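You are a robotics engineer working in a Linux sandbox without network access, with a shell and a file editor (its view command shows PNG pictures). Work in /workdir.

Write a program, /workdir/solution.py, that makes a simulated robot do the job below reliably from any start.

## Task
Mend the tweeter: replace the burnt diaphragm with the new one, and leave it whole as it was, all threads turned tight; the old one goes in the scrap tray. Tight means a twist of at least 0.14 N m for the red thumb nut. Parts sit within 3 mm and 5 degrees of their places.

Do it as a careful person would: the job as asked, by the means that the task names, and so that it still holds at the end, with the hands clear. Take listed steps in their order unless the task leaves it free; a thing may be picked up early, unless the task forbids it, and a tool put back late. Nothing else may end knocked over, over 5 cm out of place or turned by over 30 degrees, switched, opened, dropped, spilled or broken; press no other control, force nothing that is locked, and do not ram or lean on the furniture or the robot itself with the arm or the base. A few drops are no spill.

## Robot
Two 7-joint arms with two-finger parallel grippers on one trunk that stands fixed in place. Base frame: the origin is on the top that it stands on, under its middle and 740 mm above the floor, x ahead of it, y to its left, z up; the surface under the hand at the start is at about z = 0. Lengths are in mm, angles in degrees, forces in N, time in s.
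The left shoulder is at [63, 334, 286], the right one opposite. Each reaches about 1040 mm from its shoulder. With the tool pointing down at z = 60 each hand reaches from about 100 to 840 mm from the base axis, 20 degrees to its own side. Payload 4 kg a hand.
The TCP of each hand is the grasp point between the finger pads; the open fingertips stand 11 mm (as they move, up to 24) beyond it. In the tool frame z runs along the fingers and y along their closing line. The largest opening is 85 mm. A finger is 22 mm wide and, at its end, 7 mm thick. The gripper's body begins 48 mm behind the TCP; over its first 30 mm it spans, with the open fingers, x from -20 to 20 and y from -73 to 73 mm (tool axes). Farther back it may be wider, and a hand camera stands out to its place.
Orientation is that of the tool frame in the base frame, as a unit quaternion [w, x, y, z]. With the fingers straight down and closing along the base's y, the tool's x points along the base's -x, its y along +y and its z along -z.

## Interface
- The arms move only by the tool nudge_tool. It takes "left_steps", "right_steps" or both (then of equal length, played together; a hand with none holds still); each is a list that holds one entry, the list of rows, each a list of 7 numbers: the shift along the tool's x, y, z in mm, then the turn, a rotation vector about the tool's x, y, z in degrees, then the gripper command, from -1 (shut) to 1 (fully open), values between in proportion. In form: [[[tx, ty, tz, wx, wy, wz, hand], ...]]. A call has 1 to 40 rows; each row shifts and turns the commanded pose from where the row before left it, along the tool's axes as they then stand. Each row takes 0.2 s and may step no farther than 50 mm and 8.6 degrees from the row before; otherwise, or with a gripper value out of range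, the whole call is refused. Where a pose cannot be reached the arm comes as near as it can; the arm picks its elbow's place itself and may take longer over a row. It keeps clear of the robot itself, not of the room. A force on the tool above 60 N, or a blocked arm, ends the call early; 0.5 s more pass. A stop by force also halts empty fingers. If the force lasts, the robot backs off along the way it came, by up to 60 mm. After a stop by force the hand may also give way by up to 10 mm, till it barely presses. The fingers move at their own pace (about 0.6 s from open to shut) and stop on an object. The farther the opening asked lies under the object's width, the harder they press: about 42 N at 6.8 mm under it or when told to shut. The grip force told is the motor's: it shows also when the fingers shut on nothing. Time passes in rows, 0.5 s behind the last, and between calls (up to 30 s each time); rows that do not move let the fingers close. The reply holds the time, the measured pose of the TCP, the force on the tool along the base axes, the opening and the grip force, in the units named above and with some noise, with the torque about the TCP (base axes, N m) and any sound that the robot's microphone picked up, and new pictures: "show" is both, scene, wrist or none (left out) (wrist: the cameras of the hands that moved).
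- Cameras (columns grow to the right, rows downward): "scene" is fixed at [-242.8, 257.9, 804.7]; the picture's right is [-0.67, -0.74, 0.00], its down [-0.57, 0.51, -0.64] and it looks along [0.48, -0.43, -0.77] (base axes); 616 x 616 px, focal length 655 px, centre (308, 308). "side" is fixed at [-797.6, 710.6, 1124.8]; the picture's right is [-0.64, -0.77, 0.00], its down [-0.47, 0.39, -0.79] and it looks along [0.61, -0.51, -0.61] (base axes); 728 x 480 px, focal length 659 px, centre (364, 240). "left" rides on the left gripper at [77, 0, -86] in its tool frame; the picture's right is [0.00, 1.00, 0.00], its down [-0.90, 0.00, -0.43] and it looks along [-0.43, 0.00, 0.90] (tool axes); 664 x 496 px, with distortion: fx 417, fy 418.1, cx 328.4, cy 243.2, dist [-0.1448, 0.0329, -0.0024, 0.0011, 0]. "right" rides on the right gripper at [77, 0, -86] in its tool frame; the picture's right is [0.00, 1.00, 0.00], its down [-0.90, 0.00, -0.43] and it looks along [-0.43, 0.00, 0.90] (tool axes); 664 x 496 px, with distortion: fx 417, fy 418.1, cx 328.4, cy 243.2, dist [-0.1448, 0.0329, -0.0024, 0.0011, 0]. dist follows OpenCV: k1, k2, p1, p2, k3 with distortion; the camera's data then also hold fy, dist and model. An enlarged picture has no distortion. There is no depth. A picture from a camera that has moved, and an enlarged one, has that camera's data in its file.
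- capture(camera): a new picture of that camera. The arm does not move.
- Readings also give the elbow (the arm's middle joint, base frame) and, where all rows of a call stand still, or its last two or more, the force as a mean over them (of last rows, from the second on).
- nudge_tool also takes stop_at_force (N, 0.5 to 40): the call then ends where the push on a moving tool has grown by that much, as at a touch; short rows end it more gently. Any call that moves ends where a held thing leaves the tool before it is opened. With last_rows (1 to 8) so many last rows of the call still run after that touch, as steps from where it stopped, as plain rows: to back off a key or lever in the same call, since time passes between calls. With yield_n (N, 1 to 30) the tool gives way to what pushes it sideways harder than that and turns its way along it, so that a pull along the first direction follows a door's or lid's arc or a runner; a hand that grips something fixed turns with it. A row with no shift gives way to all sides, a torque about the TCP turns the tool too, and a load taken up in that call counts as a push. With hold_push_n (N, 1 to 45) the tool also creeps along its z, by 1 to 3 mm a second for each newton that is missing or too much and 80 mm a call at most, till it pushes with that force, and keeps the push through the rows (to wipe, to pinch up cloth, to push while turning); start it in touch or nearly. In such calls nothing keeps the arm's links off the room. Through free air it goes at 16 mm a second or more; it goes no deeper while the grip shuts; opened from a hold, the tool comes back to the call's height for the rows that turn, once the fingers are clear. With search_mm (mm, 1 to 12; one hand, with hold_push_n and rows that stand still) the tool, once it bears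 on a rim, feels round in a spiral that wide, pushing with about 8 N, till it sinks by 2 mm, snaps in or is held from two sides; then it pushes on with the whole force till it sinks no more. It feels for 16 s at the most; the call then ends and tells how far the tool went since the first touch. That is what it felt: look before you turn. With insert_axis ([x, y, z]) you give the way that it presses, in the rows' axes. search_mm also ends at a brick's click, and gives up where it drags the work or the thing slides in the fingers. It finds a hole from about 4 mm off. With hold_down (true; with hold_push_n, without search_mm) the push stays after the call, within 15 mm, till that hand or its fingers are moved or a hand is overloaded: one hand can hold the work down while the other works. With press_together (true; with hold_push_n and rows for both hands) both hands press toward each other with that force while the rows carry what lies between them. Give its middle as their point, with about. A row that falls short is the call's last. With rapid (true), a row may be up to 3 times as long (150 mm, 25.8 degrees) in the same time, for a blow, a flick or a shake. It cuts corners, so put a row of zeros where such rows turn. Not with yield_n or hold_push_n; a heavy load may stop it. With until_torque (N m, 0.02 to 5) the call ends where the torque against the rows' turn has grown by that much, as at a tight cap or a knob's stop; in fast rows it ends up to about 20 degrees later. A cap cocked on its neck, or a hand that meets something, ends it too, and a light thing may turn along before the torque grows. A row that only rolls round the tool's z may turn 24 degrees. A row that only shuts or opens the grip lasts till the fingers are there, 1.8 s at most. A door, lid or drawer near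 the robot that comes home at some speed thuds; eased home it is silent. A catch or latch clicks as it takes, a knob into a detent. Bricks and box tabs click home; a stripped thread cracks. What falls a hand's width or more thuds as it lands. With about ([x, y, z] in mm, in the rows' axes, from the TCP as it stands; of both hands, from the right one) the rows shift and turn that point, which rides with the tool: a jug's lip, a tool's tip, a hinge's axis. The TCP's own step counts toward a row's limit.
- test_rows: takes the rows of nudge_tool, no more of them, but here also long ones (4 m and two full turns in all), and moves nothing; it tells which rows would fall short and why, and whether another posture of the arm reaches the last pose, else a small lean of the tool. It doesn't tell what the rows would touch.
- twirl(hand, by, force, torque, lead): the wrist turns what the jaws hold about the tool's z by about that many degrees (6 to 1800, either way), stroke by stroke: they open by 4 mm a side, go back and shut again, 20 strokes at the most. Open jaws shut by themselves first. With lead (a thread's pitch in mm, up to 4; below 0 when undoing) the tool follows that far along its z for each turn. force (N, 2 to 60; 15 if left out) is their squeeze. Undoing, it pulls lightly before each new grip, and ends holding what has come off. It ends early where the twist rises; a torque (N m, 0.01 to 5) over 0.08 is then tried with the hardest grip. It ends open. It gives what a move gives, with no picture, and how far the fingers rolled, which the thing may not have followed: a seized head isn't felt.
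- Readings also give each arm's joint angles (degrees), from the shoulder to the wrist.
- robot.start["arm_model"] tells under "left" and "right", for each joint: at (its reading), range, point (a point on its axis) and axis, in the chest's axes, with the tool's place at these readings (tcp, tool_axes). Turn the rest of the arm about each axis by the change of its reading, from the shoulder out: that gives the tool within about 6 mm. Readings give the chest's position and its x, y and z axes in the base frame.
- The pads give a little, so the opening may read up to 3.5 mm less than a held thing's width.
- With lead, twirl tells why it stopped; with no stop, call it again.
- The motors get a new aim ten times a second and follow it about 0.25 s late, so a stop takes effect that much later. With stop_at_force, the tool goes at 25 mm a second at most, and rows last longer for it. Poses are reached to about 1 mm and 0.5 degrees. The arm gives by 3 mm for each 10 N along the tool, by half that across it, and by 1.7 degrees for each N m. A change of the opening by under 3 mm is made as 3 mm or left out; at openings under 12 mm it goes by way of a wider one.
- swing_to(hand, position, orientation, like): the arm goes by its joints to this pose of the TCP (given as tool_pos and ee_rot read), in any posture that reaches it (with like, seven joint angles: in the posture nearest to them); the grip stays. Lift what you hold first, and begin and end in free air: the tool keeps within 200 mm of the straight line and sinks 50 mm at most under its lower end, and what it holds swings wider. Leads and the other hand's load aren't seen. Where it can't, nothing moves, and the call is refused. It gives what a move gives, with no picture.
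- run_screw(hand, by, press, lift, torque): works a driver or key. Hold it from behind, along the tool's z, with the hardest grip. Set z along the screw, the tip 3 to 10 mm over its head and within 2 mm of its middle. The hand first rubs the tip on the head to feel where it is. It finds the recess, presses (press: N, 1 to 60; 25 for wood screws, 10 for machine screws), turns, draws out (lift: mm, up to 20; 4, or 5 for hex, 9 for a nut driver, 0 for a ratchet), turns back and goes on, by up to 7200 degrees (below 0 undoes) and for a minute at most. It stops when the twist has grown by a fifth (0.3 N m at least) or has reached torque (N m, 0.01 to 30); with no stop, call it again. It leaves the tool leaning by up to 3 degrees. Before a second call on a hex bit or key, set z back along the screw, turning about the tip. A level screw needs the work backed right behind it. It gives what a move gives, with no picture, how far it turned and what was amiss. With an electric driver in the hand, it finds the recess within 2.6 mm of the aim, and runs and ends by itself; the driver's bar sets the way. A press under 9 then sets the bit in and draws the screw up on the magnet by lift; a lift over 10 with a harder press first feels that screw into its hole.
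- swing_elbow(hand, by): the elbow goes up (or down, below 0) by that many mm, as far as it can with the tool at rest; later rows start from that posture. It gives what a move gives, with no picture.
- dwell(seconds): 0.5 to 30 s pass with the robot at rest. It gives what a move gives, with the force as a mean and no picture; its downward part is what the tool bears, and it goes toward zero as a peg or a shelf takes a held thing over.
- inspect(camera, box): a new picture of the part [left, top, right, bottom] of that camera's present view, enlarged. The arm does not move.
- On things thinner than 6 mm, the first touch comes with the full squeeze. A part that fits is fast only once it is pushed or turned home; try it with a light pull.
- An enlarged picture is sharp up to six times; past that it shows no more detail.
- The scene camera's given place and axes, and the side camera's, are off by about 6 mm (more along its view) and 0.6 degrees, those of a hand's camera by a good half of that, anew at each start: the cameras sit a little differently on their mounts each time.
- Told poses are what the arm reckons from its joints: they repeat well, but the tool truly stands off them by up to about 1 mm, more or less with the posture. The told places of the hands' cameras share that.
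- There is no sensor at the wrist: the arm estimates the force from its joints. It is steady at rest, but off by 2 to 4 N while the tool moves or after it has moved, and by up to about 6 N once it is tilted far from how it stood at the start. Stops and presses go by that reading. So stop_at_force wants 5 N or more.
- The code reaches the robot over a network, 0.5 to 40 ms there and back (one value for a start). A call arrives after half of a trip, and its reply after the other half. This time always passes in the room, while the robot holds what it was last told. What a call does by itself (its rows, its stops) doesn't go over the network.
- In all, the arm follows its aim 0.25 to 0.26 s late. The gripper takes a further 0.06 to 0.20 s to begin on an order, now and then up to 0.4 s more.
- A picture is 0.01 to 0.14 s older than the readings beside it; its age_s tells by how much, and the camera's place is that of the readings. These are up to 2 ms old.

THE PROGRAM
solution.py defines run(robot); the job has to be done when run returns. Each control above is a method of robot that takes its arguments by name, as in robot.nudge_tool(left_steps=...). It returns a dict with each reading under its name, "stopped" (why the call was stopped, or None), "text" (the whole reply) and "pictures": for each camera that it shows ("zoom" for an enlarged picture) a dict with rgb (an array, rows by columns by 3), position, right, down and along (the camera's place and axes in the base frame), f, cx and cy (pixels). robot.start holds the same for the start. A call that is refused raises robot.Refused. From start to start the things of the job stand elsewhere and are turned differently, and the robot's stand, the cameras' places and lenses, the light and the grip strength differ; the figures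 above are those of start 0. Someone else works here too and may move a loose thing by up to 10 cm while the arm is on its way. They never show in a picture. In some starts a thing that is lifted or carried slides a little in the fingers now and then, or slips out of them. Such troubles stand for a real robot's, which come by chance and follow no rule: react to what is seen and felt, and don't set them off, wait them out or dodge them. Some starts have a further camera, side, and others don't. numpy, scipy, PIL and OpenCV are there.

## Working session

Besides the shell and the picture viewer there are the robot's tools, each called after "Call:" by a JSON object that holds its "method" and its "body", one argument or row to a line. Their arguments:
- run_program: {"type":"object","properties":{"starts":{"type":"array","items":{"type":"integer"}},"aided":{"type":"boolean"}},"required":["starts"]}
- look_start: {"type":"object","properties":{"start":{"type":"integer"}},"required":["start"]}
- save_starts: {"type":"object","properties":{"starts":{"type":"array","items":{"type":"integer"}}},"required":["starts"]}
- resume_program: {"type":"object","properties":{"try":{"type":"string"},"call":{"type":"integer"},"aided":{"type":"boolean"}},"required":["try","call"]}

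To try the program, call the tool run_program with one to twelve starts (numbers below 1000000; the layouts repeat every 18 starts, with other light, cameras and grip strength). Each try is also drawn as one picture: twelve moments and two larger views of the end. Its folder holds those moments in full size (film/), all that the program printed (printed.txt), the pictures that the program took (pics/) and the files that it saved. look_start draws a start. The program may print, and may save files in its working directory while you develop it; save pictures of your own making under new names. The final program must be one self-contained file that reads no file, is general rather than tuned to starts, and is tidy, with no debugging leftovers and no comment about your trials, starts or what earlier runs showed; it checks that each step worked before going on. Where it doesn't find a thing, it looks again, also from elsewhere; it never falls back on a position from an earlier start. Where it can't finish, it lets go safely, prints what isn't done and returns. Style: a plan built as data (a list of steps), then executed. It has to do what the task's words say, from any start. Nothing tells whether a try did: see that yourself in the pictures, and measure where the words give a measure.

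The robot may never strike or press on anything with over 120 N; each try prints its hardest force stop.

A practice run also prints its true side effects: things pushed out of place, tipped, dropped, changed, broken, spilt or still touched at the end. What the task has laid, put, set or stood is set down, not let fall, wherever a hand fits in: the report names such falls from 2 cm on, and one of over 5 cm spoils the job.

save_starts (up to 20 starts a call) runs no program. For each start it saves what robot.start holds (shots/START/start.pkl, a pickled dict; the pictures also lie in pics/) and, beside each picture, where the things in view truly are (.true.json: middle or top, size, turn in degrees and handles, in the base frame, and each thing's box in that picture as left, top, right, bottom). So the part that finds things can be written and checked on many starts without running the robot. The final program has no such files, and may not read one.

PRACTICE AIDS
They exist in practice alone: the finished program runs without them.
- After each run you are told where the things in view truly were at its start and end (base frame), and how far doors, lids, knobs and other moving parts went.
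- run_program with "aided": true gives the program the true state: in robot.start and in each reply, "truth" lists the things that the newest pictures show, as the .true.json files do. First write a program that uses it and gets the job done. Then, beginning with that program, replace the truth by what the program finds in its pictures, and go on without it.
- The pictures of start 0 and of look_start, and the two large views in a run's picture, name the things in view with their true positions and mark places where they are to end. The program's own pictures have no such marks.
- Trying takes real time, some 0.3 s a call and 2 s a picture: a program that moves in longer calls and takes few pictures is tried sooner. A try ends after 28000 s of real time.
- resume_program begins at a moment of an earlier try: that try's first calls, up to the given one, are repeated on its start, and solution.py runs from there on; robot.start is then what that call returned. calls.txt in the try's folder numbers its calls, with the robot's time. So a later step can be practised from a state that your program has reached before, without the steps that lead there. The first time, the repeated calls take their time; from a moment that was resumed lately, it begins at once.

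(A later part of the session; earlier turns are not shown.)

View /workdir/w/m0.png

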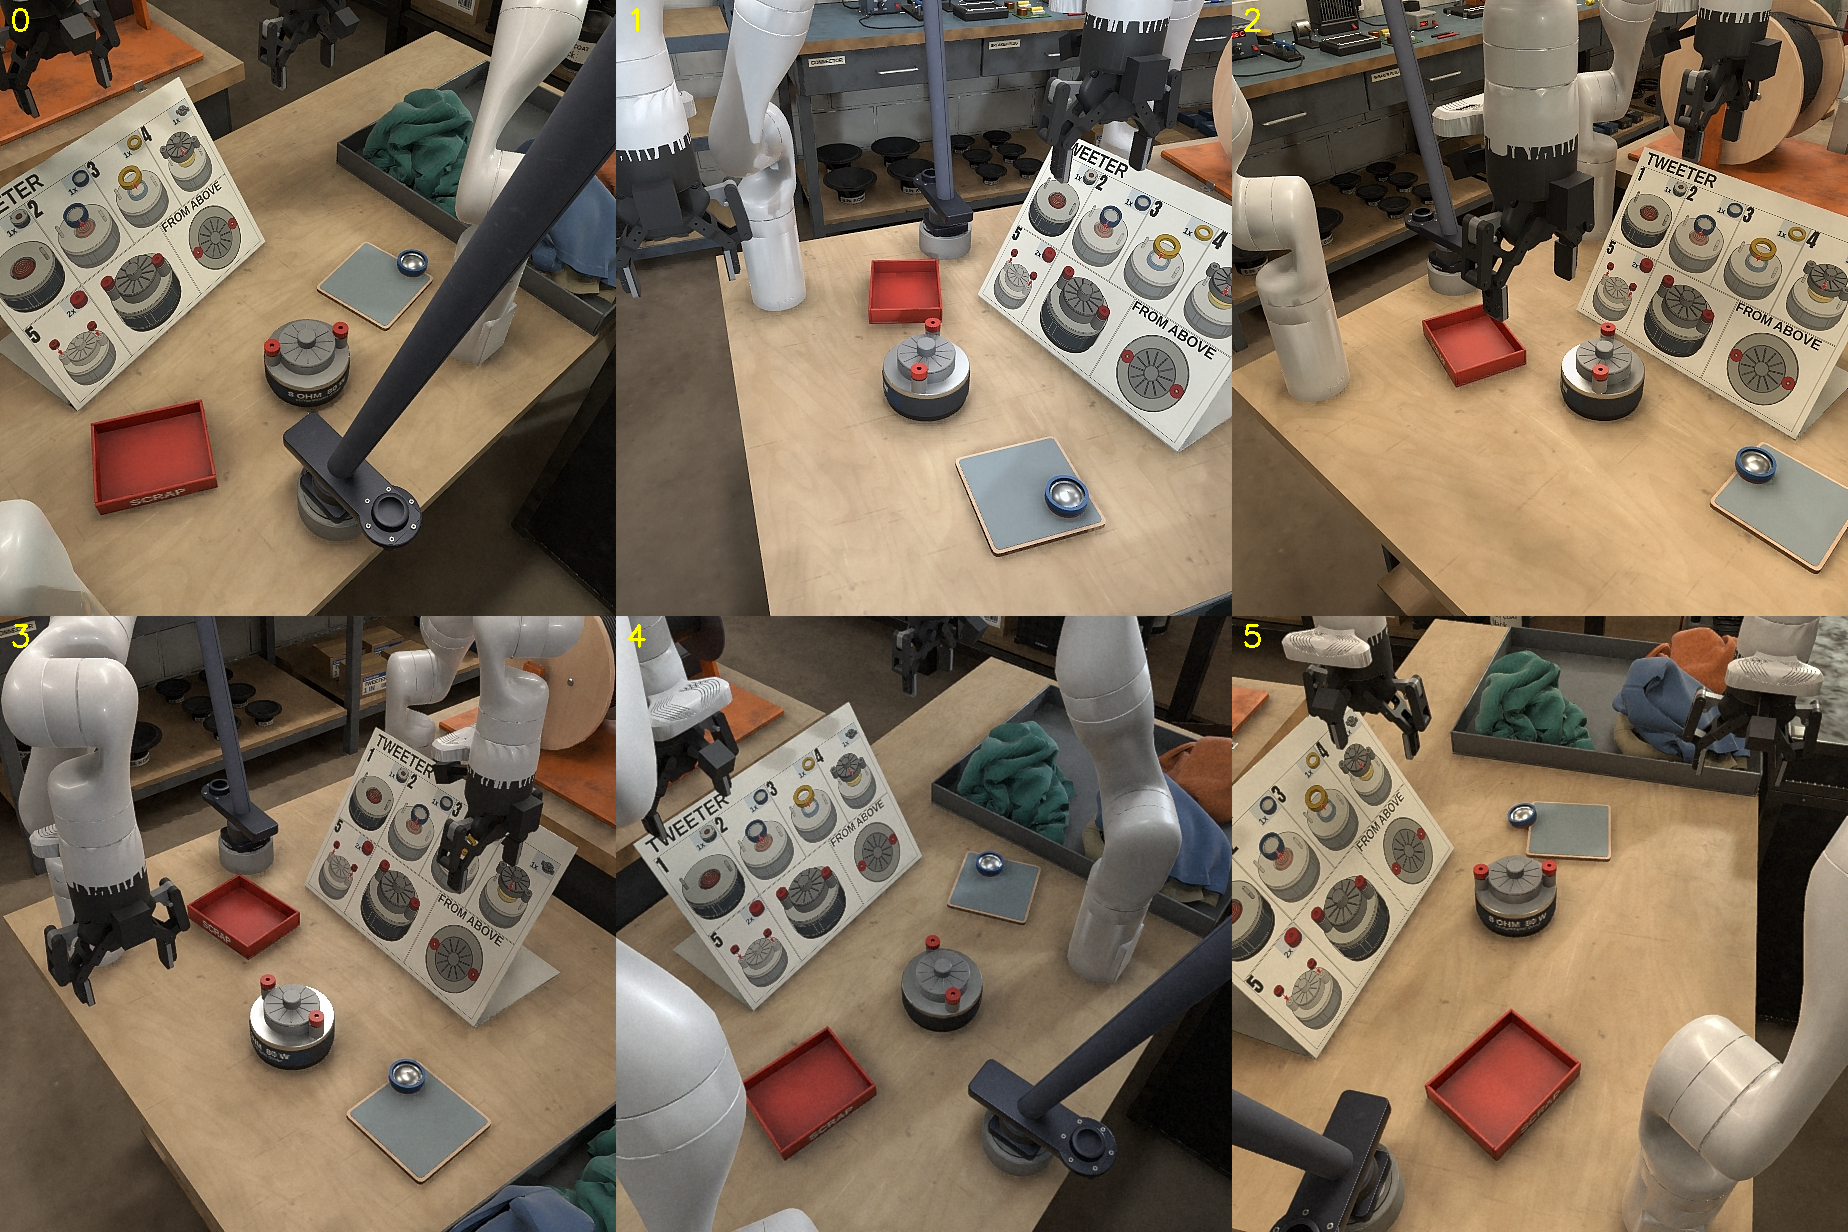

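View /workdir/w/m1.png

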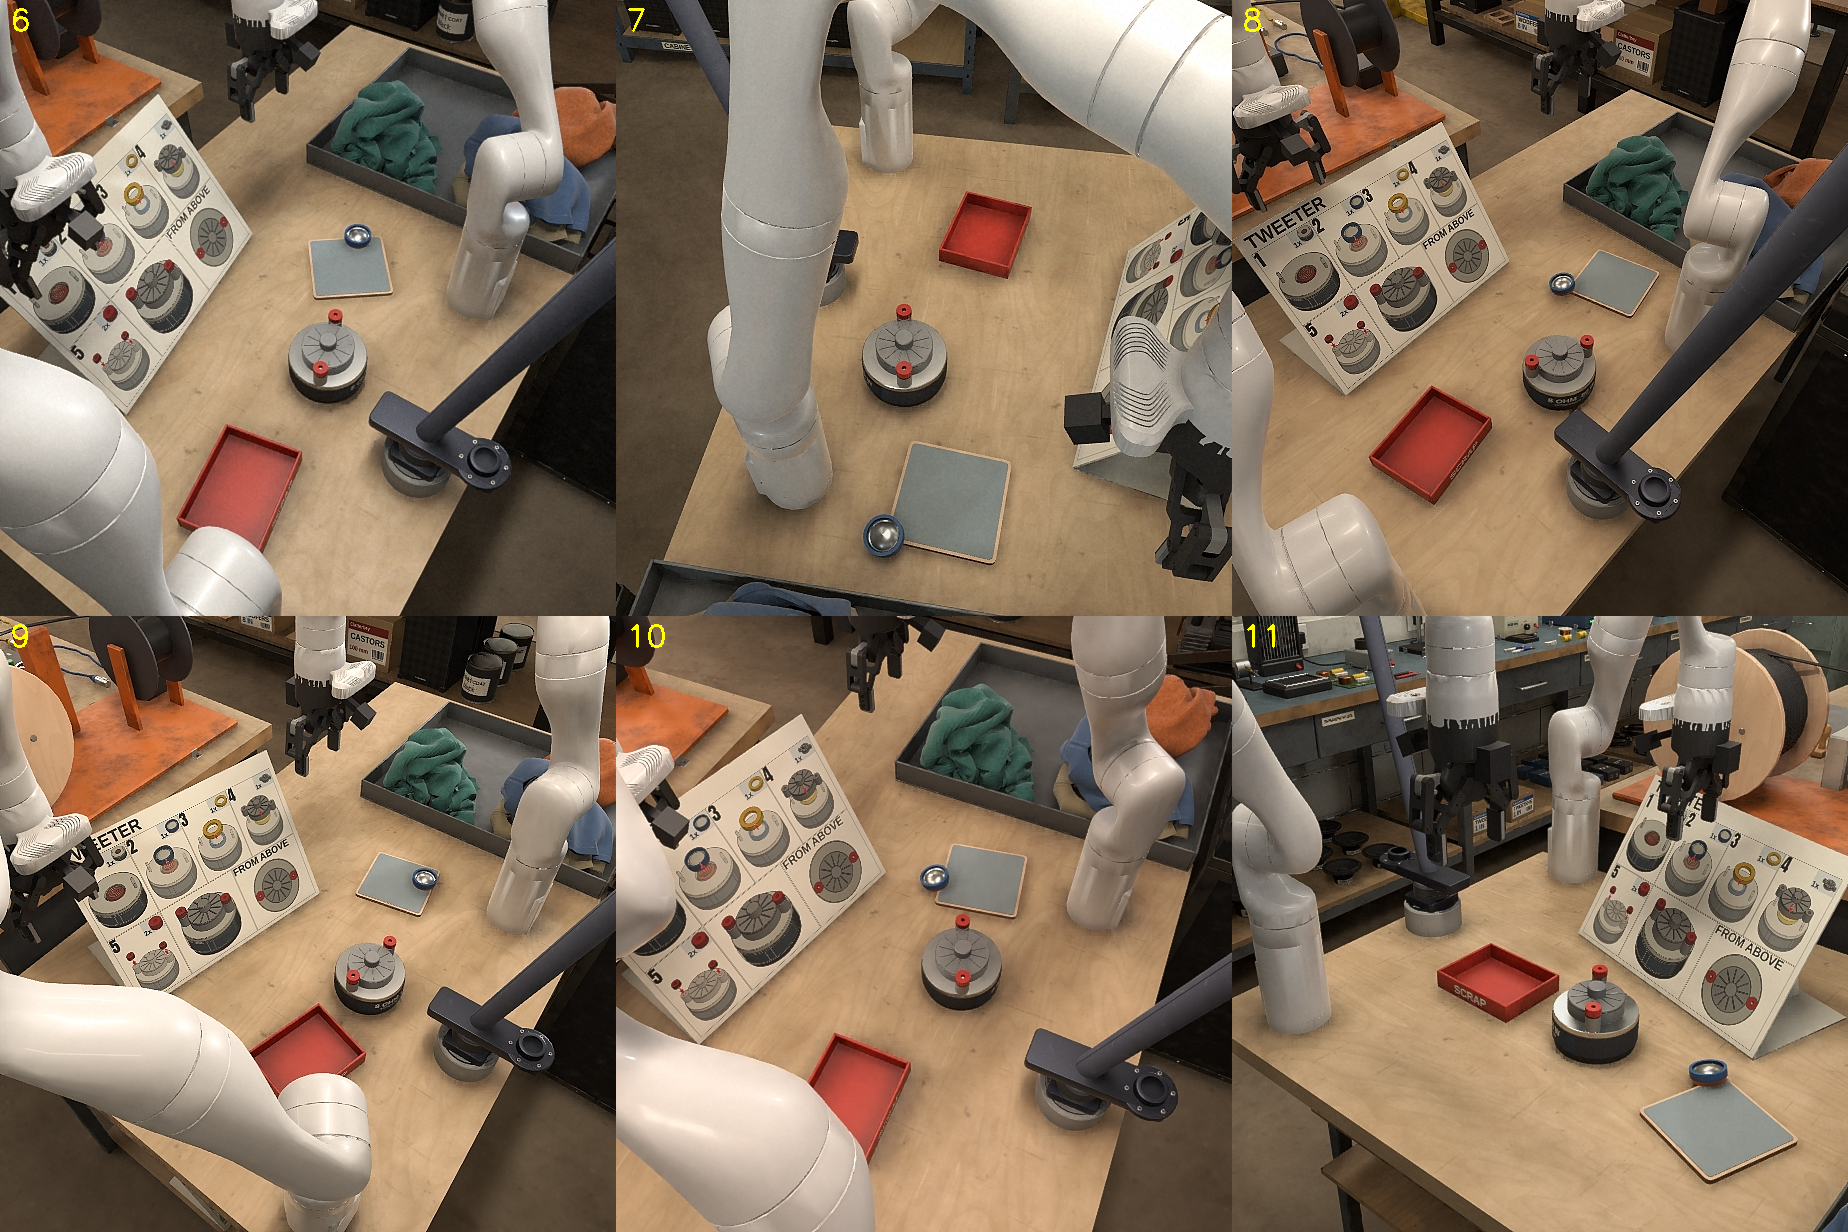

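View /workdir/w/m2.png

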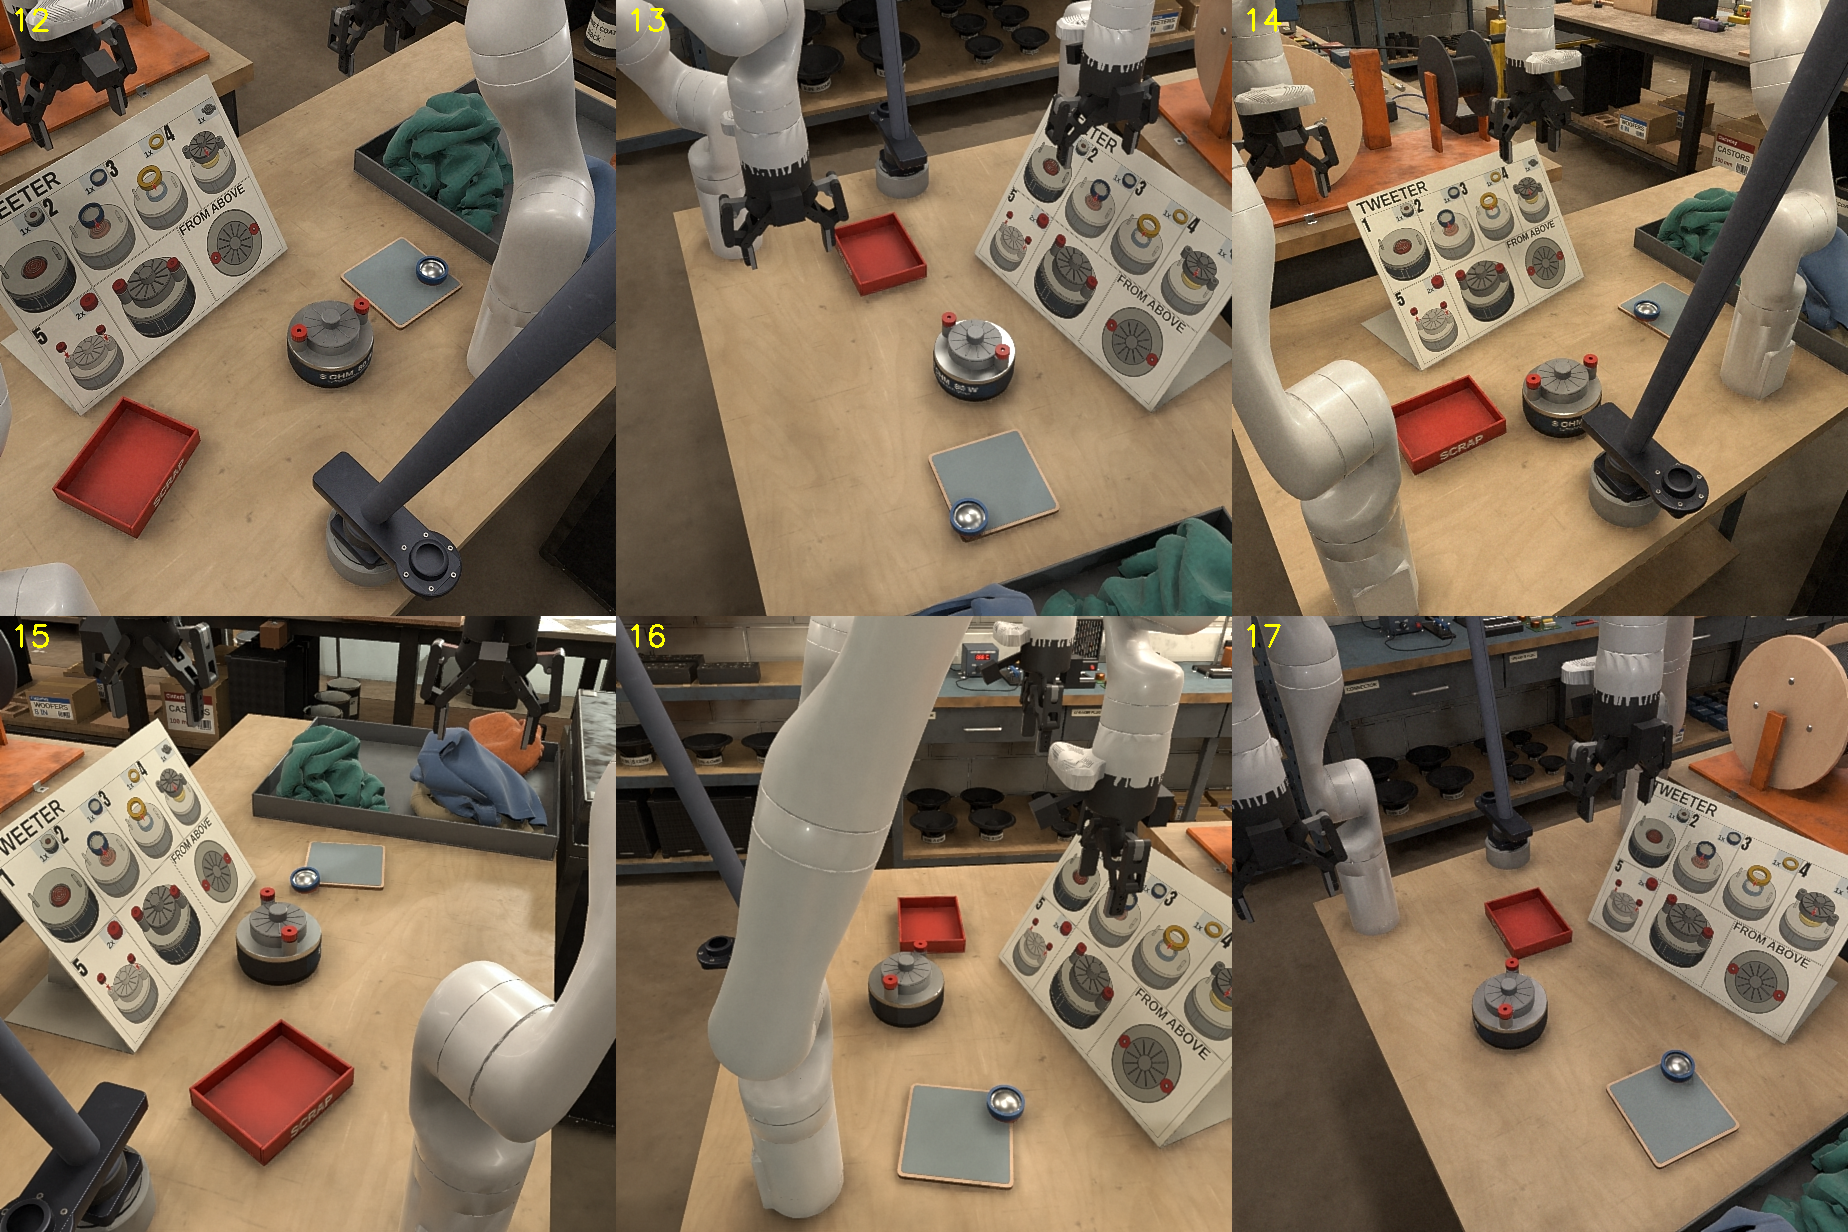

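```bash
cd /workdir; python3 -c "
import json,glob
for s in range(18):
    T={}
    for c in ['scene','side','left','right']:
        for t in json.load(open(f'shots/{s}/pics/000_{c}.true.json'))['things']:
            k=(t['name'],tuple(t.get('centre',t.get('top',[0]))))
            T.setdefault(k,(t,[]))[1].append(c[:2])
    print('--',s)
    for k,(t,c) in T.items():
        print('  ',k[0],[int(x) for x in k[1]],[int(x) for x in t.get('size',[])],t.get('yaw'),''.join(c))
"
```

```text
-- 0
   tweeter magnet [172, -103, 43] [122, 122, 86] -114.0 scsileri
   new diaphragm [213, -371, 18] [50, 50, 19] -137.0 scsileri
   tweeter cover [172, -103, 75] [119, 80, 38] -114.0 scsileri
   red thumb nut [153, -147, 85] [22, 22, 13] -114.0 scsileri
   red thumb nut [192, -58, 85] [22, 22, 13] -114.0 scsileri
   scrap tray [205, 139, 4] [140, 110] -117.0 scsileri
   tweeter leaflet [476, -6, 133] [420, 193, 265] -78.0 scsileri
   spares board [230, -302, 4] [140, 140, 8] -80.0 scsileri
   teal t-shirt [381, -582, 48] [] None scsileri
-- 1
   tweeter magnet [371, -168, 43] [122, 122, 86] -30.0 scsileri
   new diaphragm [605, -75, 18] [50, 50, 19] -95.0 scsileri
   tweeter cover [371, -168, 75] [119, 80, 38] -30.0 scsileri
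   red thumb nut [414, -192, 85] [22, 22, 13] -30.0 scsileri
   red thumb nut [329, -143, 85] [22, 22, 13] -30.0 scsileri
   scrap tray [136, -124, 4] [140, 110] -17.0 scsileri
   tweeter leaflet [355, 141, 133] [420, 193, 265] 15.0 scsileri
   spares board [574, -109, 4] [140, 140, 8] -3.0 scsileri
-- 2
   tweeter magnet [396, -60, 43] [122, 122, 86] -59.0 scsileri
   new diaphragm [635, -45, 18] [50, 50, 19] 85.0 scsileri
   tweeter cover [396, -60, 75] [119, 80, 38] -59.0 scsileri
   red thumb nut [422, -102, 85] [22, 22, 13] -59.0 scsileri
   red thumb nut [370, -18, 85] [22, 22, 13] -59.0 scsileri
   scrap tray [176, -116, 4] [140, 110] -20.0 scsileri
   tweeter leaflet [449, 158, 133] [420, 193, 265] -4.0 scsileri
-- 3
   tweeter magnet [409, -186, 43] [122, 122, 86] 9.0 scsileri
   new diaphragm [568, -106, 18] [50, 50, 19] -143.0 scsileri
   tweeter cover [409, -186, 75] [119, 80, 38] 9.0 scsileri
   red thumb nut [458, -179, 85] [22, 22, 13] 9.0 scsileri
   red thumb nut [361, -194, 85] [22, 22, 13] 9.0 scsileri
   scrap tray [146, -101, 4] [140, 110] 10.0 scsileri
   tweeter leaflet [338, 135, 133] [420, 193, 265] 1.0 scsileri
   spares board [623, -132, 4] [140, 140, 8] 5.0 scsileri
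   teal t-shirt [882, 30, 48] [] None scsileri
-- 4
   tweeter magnet [212, -113, 43] [122, 122, 86] -36.0 scsileri
   new diaphragm [309, -389, 18] [50, 50, 19] -112.0 scsileri
   tweeter cover [212, -113, 75] [119, 80, 38] -36.0 scsileri
   red thumb nut [252, -142, 85] [22, 22, 13] -36.0 scsileri
   red thumb nut [173, -84, 85] [22, 22, 13] -36.0 scsileri
   scrap tray [267, 125, 4] [140, 110] -104.0 scsileri
   teal t-shirt [381, -582, 48] [] None scsileri
   tweeter leaflet [523, -132, 133] [420, 193, 265] -90.0 scsileri
   spares board [277, -360, 4] [140, 140, 8] -70.0 scsileri
   scrap tray [267, 125, 15] [150, 120, 30] -104.0 scsileri
-- 5
   tweeter magnet [457, -64, 43] [122, 122, 86] -73.0 scsileri
   new diaphragm [660, -24, 15] [50, 50, 19] 118.0 scsileri
   tweeter cover [457, -64, 75] [119, 80, 38] -73.0 scsileri
   red thumb nut [472, -111, 85] [22, 22, 13] -73.0 scsileri
   red thumb nut [442, -17, 85] [22, 22, 13] -73.0 scsileri
   scrap tray [167, -122, 4] [140, 110] -29.0 scsileri
   tweeter leaflet [367, 190, 133] [420, 193, 265] -7.0 scsileri
   spares board [654, -109, 4] [140, 140, 8] 9.0 scsileri
-- 6
   tweeter magnet [190, -61, 43] [122, 122, 86] -71.0 scsileri
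   new diaphragm [297, -334, 18] [50, 50, 19] -59.0 scsileri
   tweeter cover [190, -61, 75] [119, 80, 38] -71.0 scsileri
   red thumb nut [206, -107, 85] [22, 22, 13] -71.0 scsileri
   red thumb nut [174, -14, 85] [22, 22, 13] -71.0 scsileri
   scrap tray [183, 170, 4] [140, 110] -78.0 scsileri
   tweeter leaflet [533, -18, 133] [420, 193, 265] -80.0 scsileri
   spares board [277, -270, 4] [140, 140, 8] -52.0 scsileri
   teal t-shirt [381, -582, 48] [] None scsileri
   scrap tray [183, 170, 15] [150, 120, 30] -78.0 scsileri
-- 7
   tweeter magnet [173, -149, 43] [122, 122, 86] -80.0 scsileri
   new diaphragm [189, -396, 14] [50, 50, 19] -16.0 scsileri
   tweeter cover [173, -149, 75] [119, 80, 38] -80.0 scsileri
   red thumb nut [182, -197, 85] [22, 22, 13] -80.0 scsileri
   red thumb nut [165, -100, 85] [22, 22, 13] -80.0 scsileri
   scrap tray [264, 143, 4] [140, 110] -101.0 scsileri
   tweeter leaflet [557, -77, 133] [420, 193, 265] -102.0 scsileri
   teal t-shirt [380, -582, 48] [] None scsileri
   spares board [264, -332, 4] [140, 140, 8] -94.0 scsileri
   scrap tray [264, 143, 15] [150, 120, 30] -101.0 scsileri
-- 8
   tweeter magnet [170, -95, 43] [122, 122, 86] -112.0 scsileri
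   new diaphragm [316, -264, 14] [50, 50, 19] -95.0 scsileri
   tweeter cover [170, -95, 75] [119, 80, 38] -112.0 scsileri
   red thumb nut [152, -141, 85] [22, 22, 13] -112.0 scsileri
   red thumb nut [188, -50, 85] [22, 22, 13] -112.0 scsileri
   scrap tray [230, 129, 4] [140, 110] -77.0 scsileri
   tweeter leaflet [522, -27, 133] [420, 193, 265] -85.0 scsileri
   teal t-shirt [381, -582, 48] [] None scsileri
   spares board [252, -347, 4] [140, 140, 8] -77.0 scsileri
   scrap tray [230, 129, 15] [150, 120, 30] -77.0 scsileri
   cable reeler supply drum [980, 130, 290] [] None scsileri
-- 9
   tweeter magnet [197, -17, 43] [122, 122, 86] -97.0 scsileri
   new diaphragm [239, -302, 18] [50, 50, 19] 110.0 scsileri
   tweeter cover [197, -17, 75] [119, 80, 38] -97.0 scsileri
   red thumb nut [191, -65, 85] [22, 22, 13] -97.0 scsileri
   red thumb nut [203, 32, 85] [22, 22, 13] -97.0 scsileri
   scrap tray [202, 163, 4] [140, 110] -105.0 scsileri
   tweeter leaflet [536, 32, 133] [420, 193, 265] -102.0 scsileri
   spares board [283, -274, 4] [140, 140, 8] -79.0 scsileri
   scrap tray [202, 163, 15] [150, 120, 30] -105.0 scsileri
-- 10
   tweeter magnet [213, -110, 43] [122, 122, 86] -67.0 scsileri
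   new diaphragm [328, -268, 15] [50, 50, 19] 0.0 scsileri
   tweeter cover [213, -110, 75] [119, 80, 38] -67.0 scsileri
   red thumb nut [232, -155, 85] [22, 22, 13] -67.0 scsileri
   red thumb nut [195, -64, 85] [22, 22, 13] -67.0 scsileri
   scrap tray [277, 136, 4] [140, 110] -88.0 scsileri
   tweeter leaflet [560, -73, 133] [420, 193, 265] -104.0 scsileri
   teal t-shirt [381, -582, 48] [] None scsileri
   spares board [255, -307, 4] [140, 140, 8] -79.0 scsileri
   scrap tray [277, 136, 15] [150, 120, 30] -88.0 scsileri
   cable reeler supply drum [980, 130, 290] [] None scsileri
-- 11
   tweeter magnet [429, -95, 43] [122, 122, 86] -59.0 scsileri
   new diaphragm [598, -71, 16] [50, 50, 19] 10.0 scsileri
   tweeter cover [429, -95, 75] [119, 80, 38] -59.0 scsileri
   red thumb nut [455, -137, 85] [22, 22, 13] -59.0 scsileri
   red thumb nut [404, -53, 85] [22, 22, 13] -59.0 scsileri
   scrap tray [232, -83, 4] [140, 110] -2.0 scsileri
   tweeter leaflet [451, 162, 133] [420, 193, 265] -18.0 scsileri
   scrap tray [232, -83, 15] [150, 120, 30] -2.0 scsileri
   spares board [653, -143, 4] [140, 140, 8] -21.0 scsileri
-- 12
   tweeter magnet [234, -159, 43] [122, 122, 86] -104.0 scsileri
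   new diaphragm [237, -382, 18] [50, 50, 19] -11.0 scsileri
   tweeter cover [234, -159, 75] [119, 80, 38] -104.0 scsileri
   red thumb nut [223, -207, 85] [22, 22, 13] -104.0 scsileri
   red thumb nut [246, -111, 85] [22, 22, 13] -104.0 scsileri
   scrap tray [277, 154, 4] [140, 110] -68.0 scsileri
   teal t-shirt [381, -582, 48] [] None scsileri
   tweeter leaflet [507, -35, 133] [420, 193, 265] -83.0 scsileri
   spares board [262, -340, 4] [140, 140, 8] -93.0 scsileri
   blue shorts [103, -593, 90] [] None scsileri
   scrap tray [277, 154, 15] [150, 120, 30] -68.0 scsileri
   wash crate [218, -700, 25] [450, 576, 50] -90.0 scsileri
-- 13
   tweeter magnet [479, -47, 43] [122, 122, 86] 31.0 scsileri
   new diaphragm [716, -148, 18] [50, 50, 19] 58.0 scsileri
   tweeter cover [479, -47, 75] [119, 80, 38] 31.0 scsileri
   red thumb nut [521, -22, 85] [22, 22, 13] 31.0 scsileri
   red thumb nut [437, -72, 85] [22, 22, 13] 31.0 scsileri
   scrap tray [188, -107, 4] [140, 110] 3.0 scsileri
   tweeter leaflet [411, 202, 133] [420, 193, 265] 16.0 scsileri
   spares board [670, -95, 4] [140, 140, 8] 0.0 scsileri
   scrap tray [188, -107, 15] [150, 120, 30] 3.0 scsileri
-- 14
   tweeter magnet [177, -23, 43] [122, 122, 86] -97.0 scsileri
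   new diaphragm [286, -308, 18] [50, 50, 19] 113.0 scsileri
   tweeter cover [177, -23, 75] [119, 80, 38] -97.0 scsileri
   red thumb nut [171, -72, 85] [22, 22, 13] -97.0 scsileri
   red thumb nut [183, 25, 85] [22, 22, 13] -97.0 scsileri
   scrap tray [251, 144, 4] [140, 110] -92.0 scsileri
   tweeter leaflet [520, -73, 133] [420, 193, 265] -80.0 scsileri
   scrap tray [251, 144, 15] [150, 120, 30] -92.0 scsileri
   spares board [280, -358, 4] [140, 140, 8] -85.0 scsileri
-- 15
   tweeter magnet [418, -41, 43] [122, 122, 86] 37.0 scsileri
   new diaphragm [614, -20, 15] [50, 50, 19] -167.0 scsileri
   tweeter cover [418, -41, 75] [119, 80, 38] 37.0 scsileri
   red thumb nut [458, -11, 85] [22, 22, 13] 37.0 scsileri
   red thumb nut [379, -70, 85] [22, 22, 13] 37.0 scsileri
   scrap tray [187, -113, 4] [140, 110] -25.0 scsileri
   tweeter leaflet [404, 166, 133] [420, 193, 265] 0.0 scsileri
-- 16
   tweeter magnet [205, -34, 43] [122, 122, 86] -123.0 scsileri
   new diaphragm [320, -255, 18] [50, 50, 19] 53.0 scsileri
   tweeter cover [205, -34, 75] [119, 80, 38] -123.0 scsileri
   red thumb nut [178, -75, 85] [22, 22, 13] -123.0 scsileri
   red thumb nut [231, 8, 85] [22, 22, 13] -123.0 scsileri
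   scrap tray [265, 170, 4] [140, 110] -92.0 scsileri
   tweeter leaflet [533, -101, 133] [420, 193, 265] -73.0 scsileri
   spares board [252, -284, 4] [140, 140, 8] -102.0 scsileri
   scrap tray [265, 170, 15] [150, 120, 30] -92.0 scsileri
-- 17
   tweeter magnet [423, -221, 43] [122, 122, 86] -34.0 scsileri
   new diaphragm [638, -52, 18] [50, 50, 19] 48.0 scsileri
   tweeter cover [423, -221, 75] [119, 80, 38] -34.0 scsileri
   red thumb nut [463, -249, 85] [22, 22, 13] -34.0 scsileri
   red thumb nut [382, -194, 85] [22, 22, 13] -34.0 scsileri
   scrap tray [232, -82, 4] [140, 110] -5.0 scsileri
   tweeter leaflet [459, 172, 133] [420, 193, 265] 14.0 scsileri
   scrap tray [232, -82, 15] [150, 120, 30] -5.0 scsileri
   spares board [680, -97, 4] [140, 140, 8] -5.0 scsileri
```

```bash
cd /workdir; python3 -c "
import pickle,numpy as np,cv2,json
ims=[]
for s in [1,5,7,13]:
    d=pickle.load(open(f'shots/{s}/start.pkl','rb'))
    im=d['pictures']['side']['rgb'][:,:,::-1].copy()
    print(im.shape)
    ims.append(cv2.resize(im,(728,480)))
cv2.imwrite('w/a.png',np.vstack([np.hstack(ims[:2]),np.hstack(ims[2:])]))
for s in range(18):
    for t in json.load(open(f'shots/{s}/pics/000_scene.true.json'))['things']:
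        if 'diaph' in t['name']: print(s,t)
"
```

```text
(480, 728, 3)
(480, 728, 3)
(480, 728, 3)
(480, 728, 3)
0 {'name': 'new diaphragm', 'centre': [213.0, -371.0, 18.0], 'size': [50.0, 50.0, 19.0], 'yaw': -137.0, 'tilt': 0, 'foot_top_z': [8.0, 27.0], 'box': [397, 249, 428, 277]}
1 {'name': 'new diaphragm', 'centre': [605.0, -75.0, 18.0], 'size': [50.0, 50.0, 19.0], 'yaw': -95.0, 'tilt': 0, 'foot_top_z': [8.0, 27.0], 'box': [428, 475, 473, 518]}
2 {'name': 'new diaphragm', 'centre': [635.0, -45.0, 18.0], 'size': [50.0, 50.0, 19.0], 'yaw': 85.0, 'tilt': 0, 'foot_top_z': [8.0, 27.0], 'box': [503, 446, 545, 484]}
3 {'name': 'new diaphragm', 'centre': [568.0, -106.0, 18.0], 'size': [50.0, 50.0, 19.0], 'yaw': -143.0, 'tilt': 0, 'foot_top_z': [8.0, 27.0], 'box': [388, 443, 426, 478]}
4 {'name': 'new diaphragm', 'centre': [309.0, -389.0, 18.0], 'size': [50.0, 50.0, 19.0], 'yaw': -112.0, 'tilt': 0, 'foot_top_z': [8.0, 27.0], 'box': [360, 235, 388, 261]}
5 {'name': 'new diaphragm', 'centre': [660.0, -24.0, 15.0], 'size': [50.0, 50.0, 19.0], 'yaw': 118.0, 'tilt': 14, 'foot_top_z': [-2.0, 31.0], 'box': [275, 187, 305, 213]}
6 {'name': 'new diaphragm', 'centre': [297.0, -334.0, 18.0], 'size': [50.0, 50.0, 19.0], 'yaw': -59.0, 'tilt': 0, 'foot_top_z': [8.0, 27.0], 'box': [344, 224, 371, 249]}
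7 {'name': 'new diaphragm', 'centre': [189.0, -396.0, 14.0], 'size': [50.0, 50.0, 19.0], 'yaw': -16.0, 'tilt': 13, 'foot_top_z': [-2.0, 31.0], 'box': [247, 514, 289, 558]}
8 {'name': 'new diaphragm', 'centre': [316.0, -264.0, 14.0], 'size': [50.0, 50.0, 19.0], 'yaw': -95.0, 'tilt': 12, 'foot_top_z': [-3.0, 30.0], 'box': [317, 272, 343, 296]}
9 {'name': 'new diaphragm', 'centre': [239.0, -302.0, 18.0], 'size': [50.0, 50.0, 19.0], 'yaw': 110.0, 'tilt': 0, 'foot_top_z': [8.0, 27.0], 'box': [412, 252, 438, 275]}
10 {'name': 'new diaphragm', 'centre': [328.0, -268.0, 15.0], 'size': [50.0, 50.0, 19.0], 'yaw': 0.0, 'tilt': 16, 'foot_top_z': [-2.0, 32.0], 'box': [304, 248, 333, 276]}
11 {'name': 'new diaphragm', 'centre': [598.0, -71.0, 16.0], 'size': [50.0, 50.0, 19.0], 'yaw': 10.0, 'tilt': 17, 'foot_top_z': [-3.0, 35.0], 'box': [457, 443, 496, 471]}
12 {'name': 'new diaphragm', 'centre': [237.0, -382.0, 18.0], 'size': [50.0, 50.0, 19.0], 'yaw': -11.0, 'tilt': 0, 'foot_top_z': [8.0, 27.0], 'box': [416, 256, 449, 286]}
13 {'name': 'new diaphragm', 'centre': [716.0, -148.0, 18.0], 'size': [50.0, 50.0, 19.0], 'yaw': 58.0, 'tilt': 0, 'foot_top_z': [8.0, 27.0], 'box': [334, 498, 372, 537]}
14 {'name': 'new diaphragm', 'centre': [286.0, -308.0, 18.0], 'size': [50.0, 50.0, 19.0], 'yaw': 113.0, 'tilt': 0, 'foot_top_z': [8.0, 27.0], 'box': [401, 300, 429, 322]}
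15 {'name': 'new diaphragm', 'centre': [614.0, -20.0, 15.0], 'size': [50.0, 50.0, 19.0], 'yaw': -167.0, 'tilt': 13, 'foot_top_z': [-3.0, 32.0], 'box': [290, 251, 320, 278]}
16 {'name': 'new diaphragm', 'centre': [320.0, -255.0, 18.0], 'size': [50.0, 50.0, 19.0], 'yaw': 53.0, 'tilt': 0, 'foot_top_z': [8.0, 27.0], 'box': [370, 469, 409, 507]}
17 {'name': 'new diaphragm', 'centre': [638.0, -52.0, 18.0], 'size': [50.0, 50.0, 19.0], 'yaw': 48.0, 'tilt': 0, 'foot_top_z': [8.0, 27.0], 'box': [428, 434, 463, 467]}
```

View /workdir/w/a.png

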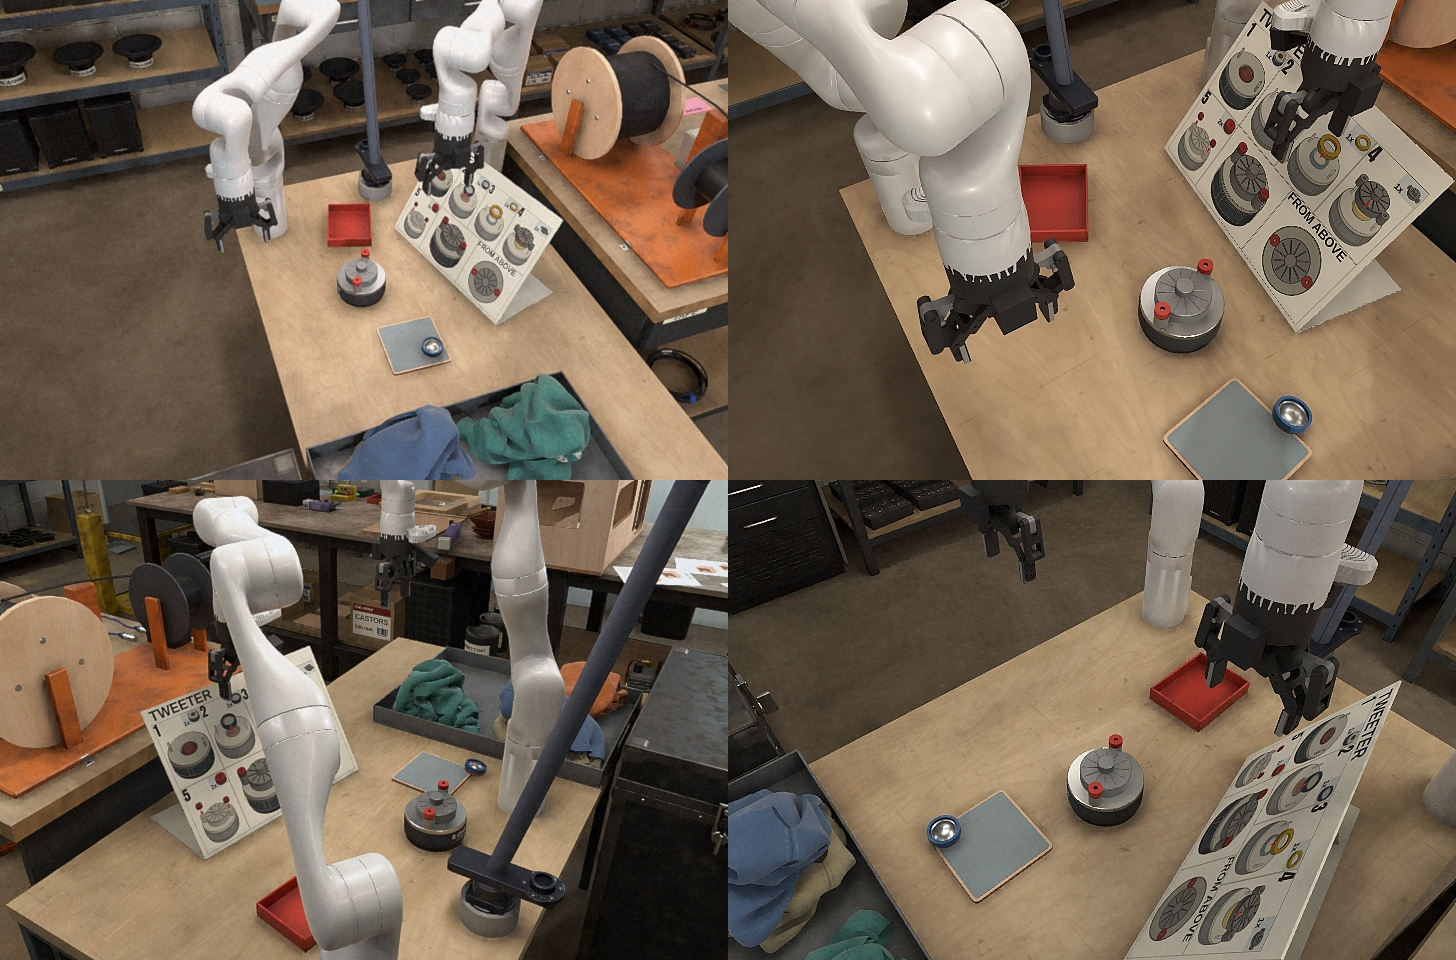

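```bash
cd /workdir; cat > w/base.py <<'EOF'
import numpy as np, cv2, pickle
from scipy.spatial.transform import Rotation as Rot

def quat2R(q): return Rot.from_quat([q[1],q[2],q[3],q[0]]).as_matrix()
def R2quat(R):
    q=Rot.from_matrix(R).as_quat(); return [float(q[3]),float(q[0]),float(q[1]),float(q[2])]
def down(yaw=0,lean=0,roll=0):
    return Rot.from_euler('z',yaw,degrees=True).as_matrix()@np.diag([-1.,1,-1])@Rot.from_euler('YX',[lean,roll],degrees=True).as_matrix()
class Bot:
    def __init__(s,robot):
        s.r=robot; s.last=robot.start; s.grip={h:min(1,robot.start[h+'_finger_gap']/42.5-1) for h in('left','right')}; s.n=0; s.truth=robot.start.get('truth')
    def call(s,name,quiet=False,**k):
        o=getattr(s.r,name)(**k)
        if 'left_tool_pos' in o: s.last=o
        if o.get('truth'): s.truth=o['truth']
        if not quiet: print('##',name,{a:b for a,b in k.items() if 'steps' not in a}); print(o['text'])
        return o
    def pose(s,h): return np.array(s.last[h+'_tool_pos']),quat2R(s.last[h+'_ee_rot'])
    def rows(s,h,p,R,step=40,g=None):
        p0,R0=s.pose(h)
        rv=Rot.from_matrix(R0.T@R).as_rotvec()
        n=int(max(1,np.ceil(np.linalg.norm(p-p0)/step),np.ceil(np.degrees(np.linalg.norm(rv))/8)))
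        out=[];Rc=R0
        for i in range(n):
            out.append([float(x) for x in [*(Rc.T@(p-p0)/n),*np.degrees(rv/n),s.grip[h]]])
            Rc=Rc@Rot.from_rotvec(rv/n).as_matrix()
        return out
    def go(s,h,p,R=None,step=40,gap=None,**k):
        if gap is not None: s.grip[h]=gap/42.5-1
        if R is None: R=s.pose(h)[1]
        rows=s.rows(h,np.array(p,float),R,step)
        o=s.call('nudge_tool',quiet=True,**{h+'_steps':[rows]},**k)
        print('go',h,np.round(p,1),k,'->',o[h+'_tool_pos'],o[h+'_ee_rot'],'F',o[h+'_wrist_force'],'T',o[h+'_wrist_torque'],'gap',o[h+'_finger_gap'],o[h+'_grip_force'],'q',o[h+'_joint angles'],'t',o['time'],o['stopped'])
        extra=[l for l in o['text'].split('\n') if not l.startswith(('left_','right_','chest','time'))]
        if extra: print('   ',extra)
        return o
    def jaws(s,h,gap):
        s.grip[h]=gap/42.5-1
        o=s.call('nudge_tool',quiet=True,**{h+'_steps':[[[0,0,0,0,0,0,s.grip[h]]]]})
        print('jaws',h,gap,'->',o[h+'_tool_pos'],'F',o[h+'_wrist_force'],'T',o[h+'_wrist_torque'],'gap',o[h+'_finger_gap'],o[h+'_grip_force'],'t',o['time'],o['stopped'])
        return o
    def thing(s,name): return [t for t in s.truth if t['name']==name]
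def project(pic,P):
    d=np.atleast_2d(P)-pic['position']
    x=d@pic['right']/(d@pic['along']); y=d@pic['down']/(d@pic['along'])
    if 'dist' in pic:
        k1,k2,p1,p2,k3=pic['dist']; r2=x*x+y*y; f=1+k1*r2+k2*r2*r2+k3*r2**3
        x,y=x*f+2*p1*x*y+p2*(r2+2*x*x),y*f+p1*(r2+2*y*y)+2*p2*x*y
    return np.stack([pic['cx']+pic['f']*x,pic['cy']+pic.get('fy',pic['f'])*y],-1)
def zoom(b,cam,pic,P,half):
    u,v=project(pic,P)[0]
    H,W=pic['rgb'].shape[:2]
    o=b.call('inspect',quiet=True,camera=cam,box=[int(max(0,u-half)),int(max(0,v-half)),int(min(W,u+half)),int(min(H,v+half))])
    z=o['pictures']['zoom']; print('zoom',z['rgb'].shape,{k:v for k,v in z.items() if k!='rgb'}); return z
EOF
cat w/base.py > solution.py; cat >> solution.py <<'EOF'
def run(robot):
    b=Bot(robot)
    print(robot.start.keys()); print(b.truth)
    m=np.array(b.thing('tweeter magnet')[0]['centre']); d=np.array(b.thing('new diaphragm')[0]['centre'])
    lf=np.array(b.thing('tweeter leaflet')[0]['centre'])
    sc=robot.start['pictures']['scene']
    b.call('inspect',camera='scene',box=[380,140,616,340])
    b.call('inspect',camera='scene',box=[370,230,616,430])
    zoom(b,'scene',sc,m,55)
    zoom(b,'scene',sc,d,40)
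    o=b.go('right',[m[0],m[1],200],down(0),show='wrist')
    zoom(b,'right',o['pictures']['right'],[m[0],m[1],80],150)
    o=b.go('right',[m[0]+20,m[1],140],down(0),show='wrist')
    zoom(b,'right',o['pictures']['right'],[m[0],m[1],80],220)
    o=b.go('right',[m[0]-60,m[1]-60,130],down(45,-20),show='wrist')
    o=b.go('right',[m[0],m[1],200],down(0))
    o=b.go('right',[d[0],d[1],200],down(0))
    o=b.go('right',[d[0],d[1],70],down(0),show='wrist')
    zoom(b,'right',o['pictures']['right'],d,100)
    print(b.call('test_rows',right_steps=[[[400,0,0,0,0,0,1]]]))
    o=b.go('right',[d[0],d[1],200],down(0))
    o=b.call('capture',camera='right'); print(o.keys())
EOF
```

```text
(no output)
```

Call:
{"method": "run_program", "body": {
  "starts": [1],
  "aided": true
}}

```text
start 1: the program ran to its end; ended at 11 s after 16 calls; force stops 0; side effects: none; picture: runs/002_start1/film.png
truly, at the start (base frame, mm): tweeter magnet middle [371.0, -168.0, 43.0], turned -30.0 degrees; new diaphragm middle [605.0, -75.0, 18.0], turned -95.0 degrees; tweeter cover middle [371.0, -168.0, 75.0], turned -30.0 degrees; red thumb nut middle [414.0, -192.0, 85.0], turned -30.0 degrees; red thumb nut middle [329.0, -143.0, 85.0], turned -30.0 degrees; scrap tray top [136.0, -124.0, 4.0], turned -17.0 degrees; tweeter leaflet middle [355.0, 141.0, 133.0], turned 15.0 degrees; spares board middle [574.0, -109.0, 4.0], turned -3.0 degrees
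truly, at the end (base frame, mm): tweeter magnet middle [371.0, -168.0, 43.0], turned -30.0 degrees; new diaphragm middle [605.0, -75.0, 18.0], turned -95.0 degrees; tweeter cover middle [371.0, -168.0, 75.0], turned -30.0 degrees; red thumb nut middle [414.0, -192.0, 85.0], turned -30.0 degrees; red thumb nut middle [329.0, -143.0, 85.0], turned -30.0 degrees; scrap tray top [136.0, -124.0, 4.0], turned -17.0 degrees; spares board middle [574.0, -109.0, 4.0], turned -3.0 degrees; tweeter leaflet middle [355.0, 141.0, 133.0], turned 15.0 degrees; blue shorts middle [893.0, -248.0, 90.0], its own corners (two of the hem, then the upper outer ends) [[849.0, -228.0, 67.0], [866.0, -376.0, 25.0], [962.0, -358.0, 33.0], [969.0, -214.0, 24.0]], the middle of its top edge [905.0, -315.0, 40.0], 18% lying open; teal t-shirt middle [882.0, 30.0, 48.0], its own corners (two of the hem, then the upper outer ends) [[788.0, 22.0, 7.0], [892.0, 49.0, 6.0], [801.0, -99.0, 16.0], [813.0, 90.0, 5.0]], the middle of its top edge [992.0, -2.0, 9.0], 12% lying open; beige shorts middle [883.0, -250.0, 30.0], its own corners (two of the hem, then the upper outer ends) [[838.0, -241.0, 5.0], [848.0, -373.0, 5.0], [952.0, -370.0, 9.0], [977.0, -221.0, 6.0]], the middle of its top edge [904.0, -328.0, 5.0], 18% lying open; scrap tray middle [136.0, -124.0, 15.0], turned -17.0 degrees
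: -95.0, 'tilt': 0, 'foot_top_z': [8.0, 27.0]}, {'name': 'tweeter cover', 'centre': [371.0, -168.0, 75.0], 'size': [119.0, 80.0, 38.0], 'yaw': -30.0, 'tilt': 0, 'foot_top_z': [56.0, 94.0]}, {'name': 'red thumb nut', 'centre': [414.0, -192.0, 85.0], 'size': [22.0, 22.0, 13.0], 'yaw': -30.0, 'tilt': 0, 'foot_top_z': [78.0, 91.0]}, {'name': 'red thumb nut', 'centre': [329.0, -143.0, 85.0], 'size': [22.0, 22.0, 13.0], 'yaw': -30.0, 'tilt': 0, 'foot_top_z': [78.0, 91.0]}, {'name': 'scrap tray', 'top': [136.0, -124.0, 4.0], 'size': [140.0, 110.0], 'yaw': -17.0}, {'name': 'spares board', 'centre': [574.0, -109.0, 4.0], 'size': [140.0, 140.0, 8.0], 'yaw': -3.0, 'tilt': 0, 'foot_top_z': [0.0, 8.0]}, {'name': 'tweeter leaflet', 'centre': [355.0, 141.0, 133.0], 'size': [420.0, 193.0, 265.0], 'yaw': 15.0, 'tilt': 0, 'foot_top_z': [0.0, 265.0]}, {'name': 'blue shorts', 'centre': [893.0, -248.0, 90.0], 'corners': [[870.0, -405.0, 17.0], [978.0, -360.0, 29.0], [935.0, -131.0, 54.0], [802.0, -172.0, 111.0]], 'top_z': 182.0, 'own_corners': [[849.0, -228.0, 67.0], [866.0, -376.0, 25.0], [962.0, -358.0, 33.0], [969.0, -214.0, 24.0]], 'lies_open': 0.18, 'neck': [905.0, -315.0, 40.0]}, {'name': 'teal t-shirt', 'centre': [882.0, 30.0, 48.0], 'corners': [[817.0, -117.0, 11.0], [966.0, -71.0, 6.0], [945.0, 106.0, 65.0], [791.0, 101.0, 7.0]], 'top_z': 148.0, 'own_corners': [[788.0, 22.0, 7.0], [892.0, 49.0, 6.0], [801.0, -99.0, 16.0], [813.0, 90.0, 5.0]], 'lies_open': 0.12, 'neck': [992.0, -2.0, 9.0]}, {'name': 'beige shorts', 'centre': [883.0, -250.0, 30.0], 'corners': [[848.0, -403.0, 6.0], [975.0, -365.0, 8.0], [936.0, -144.0, 5.0], [790.0, -176.0, 33.0]], 'top_z': 75.0, 'own_corners': [[838.0, -241.0, 5.0], [848.0, -373.0, 5.0], [952.0, -370.0, 9.0], [977.0, -221.0, 6.0]], 'lies_open': 0.18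, 'neck': [904.0, -328.0, 5.0]}, {'name': 'scrap tray', 'centre': [136.0, -124.0, 15.0], 'size': [150.0, 120.0, 30.0], 'yaw': -17.0, 'tilt': 0, 'foot_top_z': [0.0, 30.0]}], 'pictures': {}}
go right [605. -75. 200.] {} -> [522.8, -107.5, 181.4] [0.001, -0.001, 1.0, 0.002] F [-0.6, 0.5, 0.1] T [-0.06, -0.15, 0.06] gap 85.1 0.0 q [57.8, 43.5, 58.7, 85.2, -38.2, 72.8, -174.6] t 11.1 None
    ['right hand out of reach, approached as far as the arm can: row 1 (row 1: the arm would meet the other arm; short by 29.0 mm and 0.0 degrees)', "right joints allow a turn about the tool's z of: [0.0, -360.0]"]
## capture {'camera': 'right'}
taken
dict_keys(['stopped', 'text', 'taken', 'truth', 'pictures'])
```

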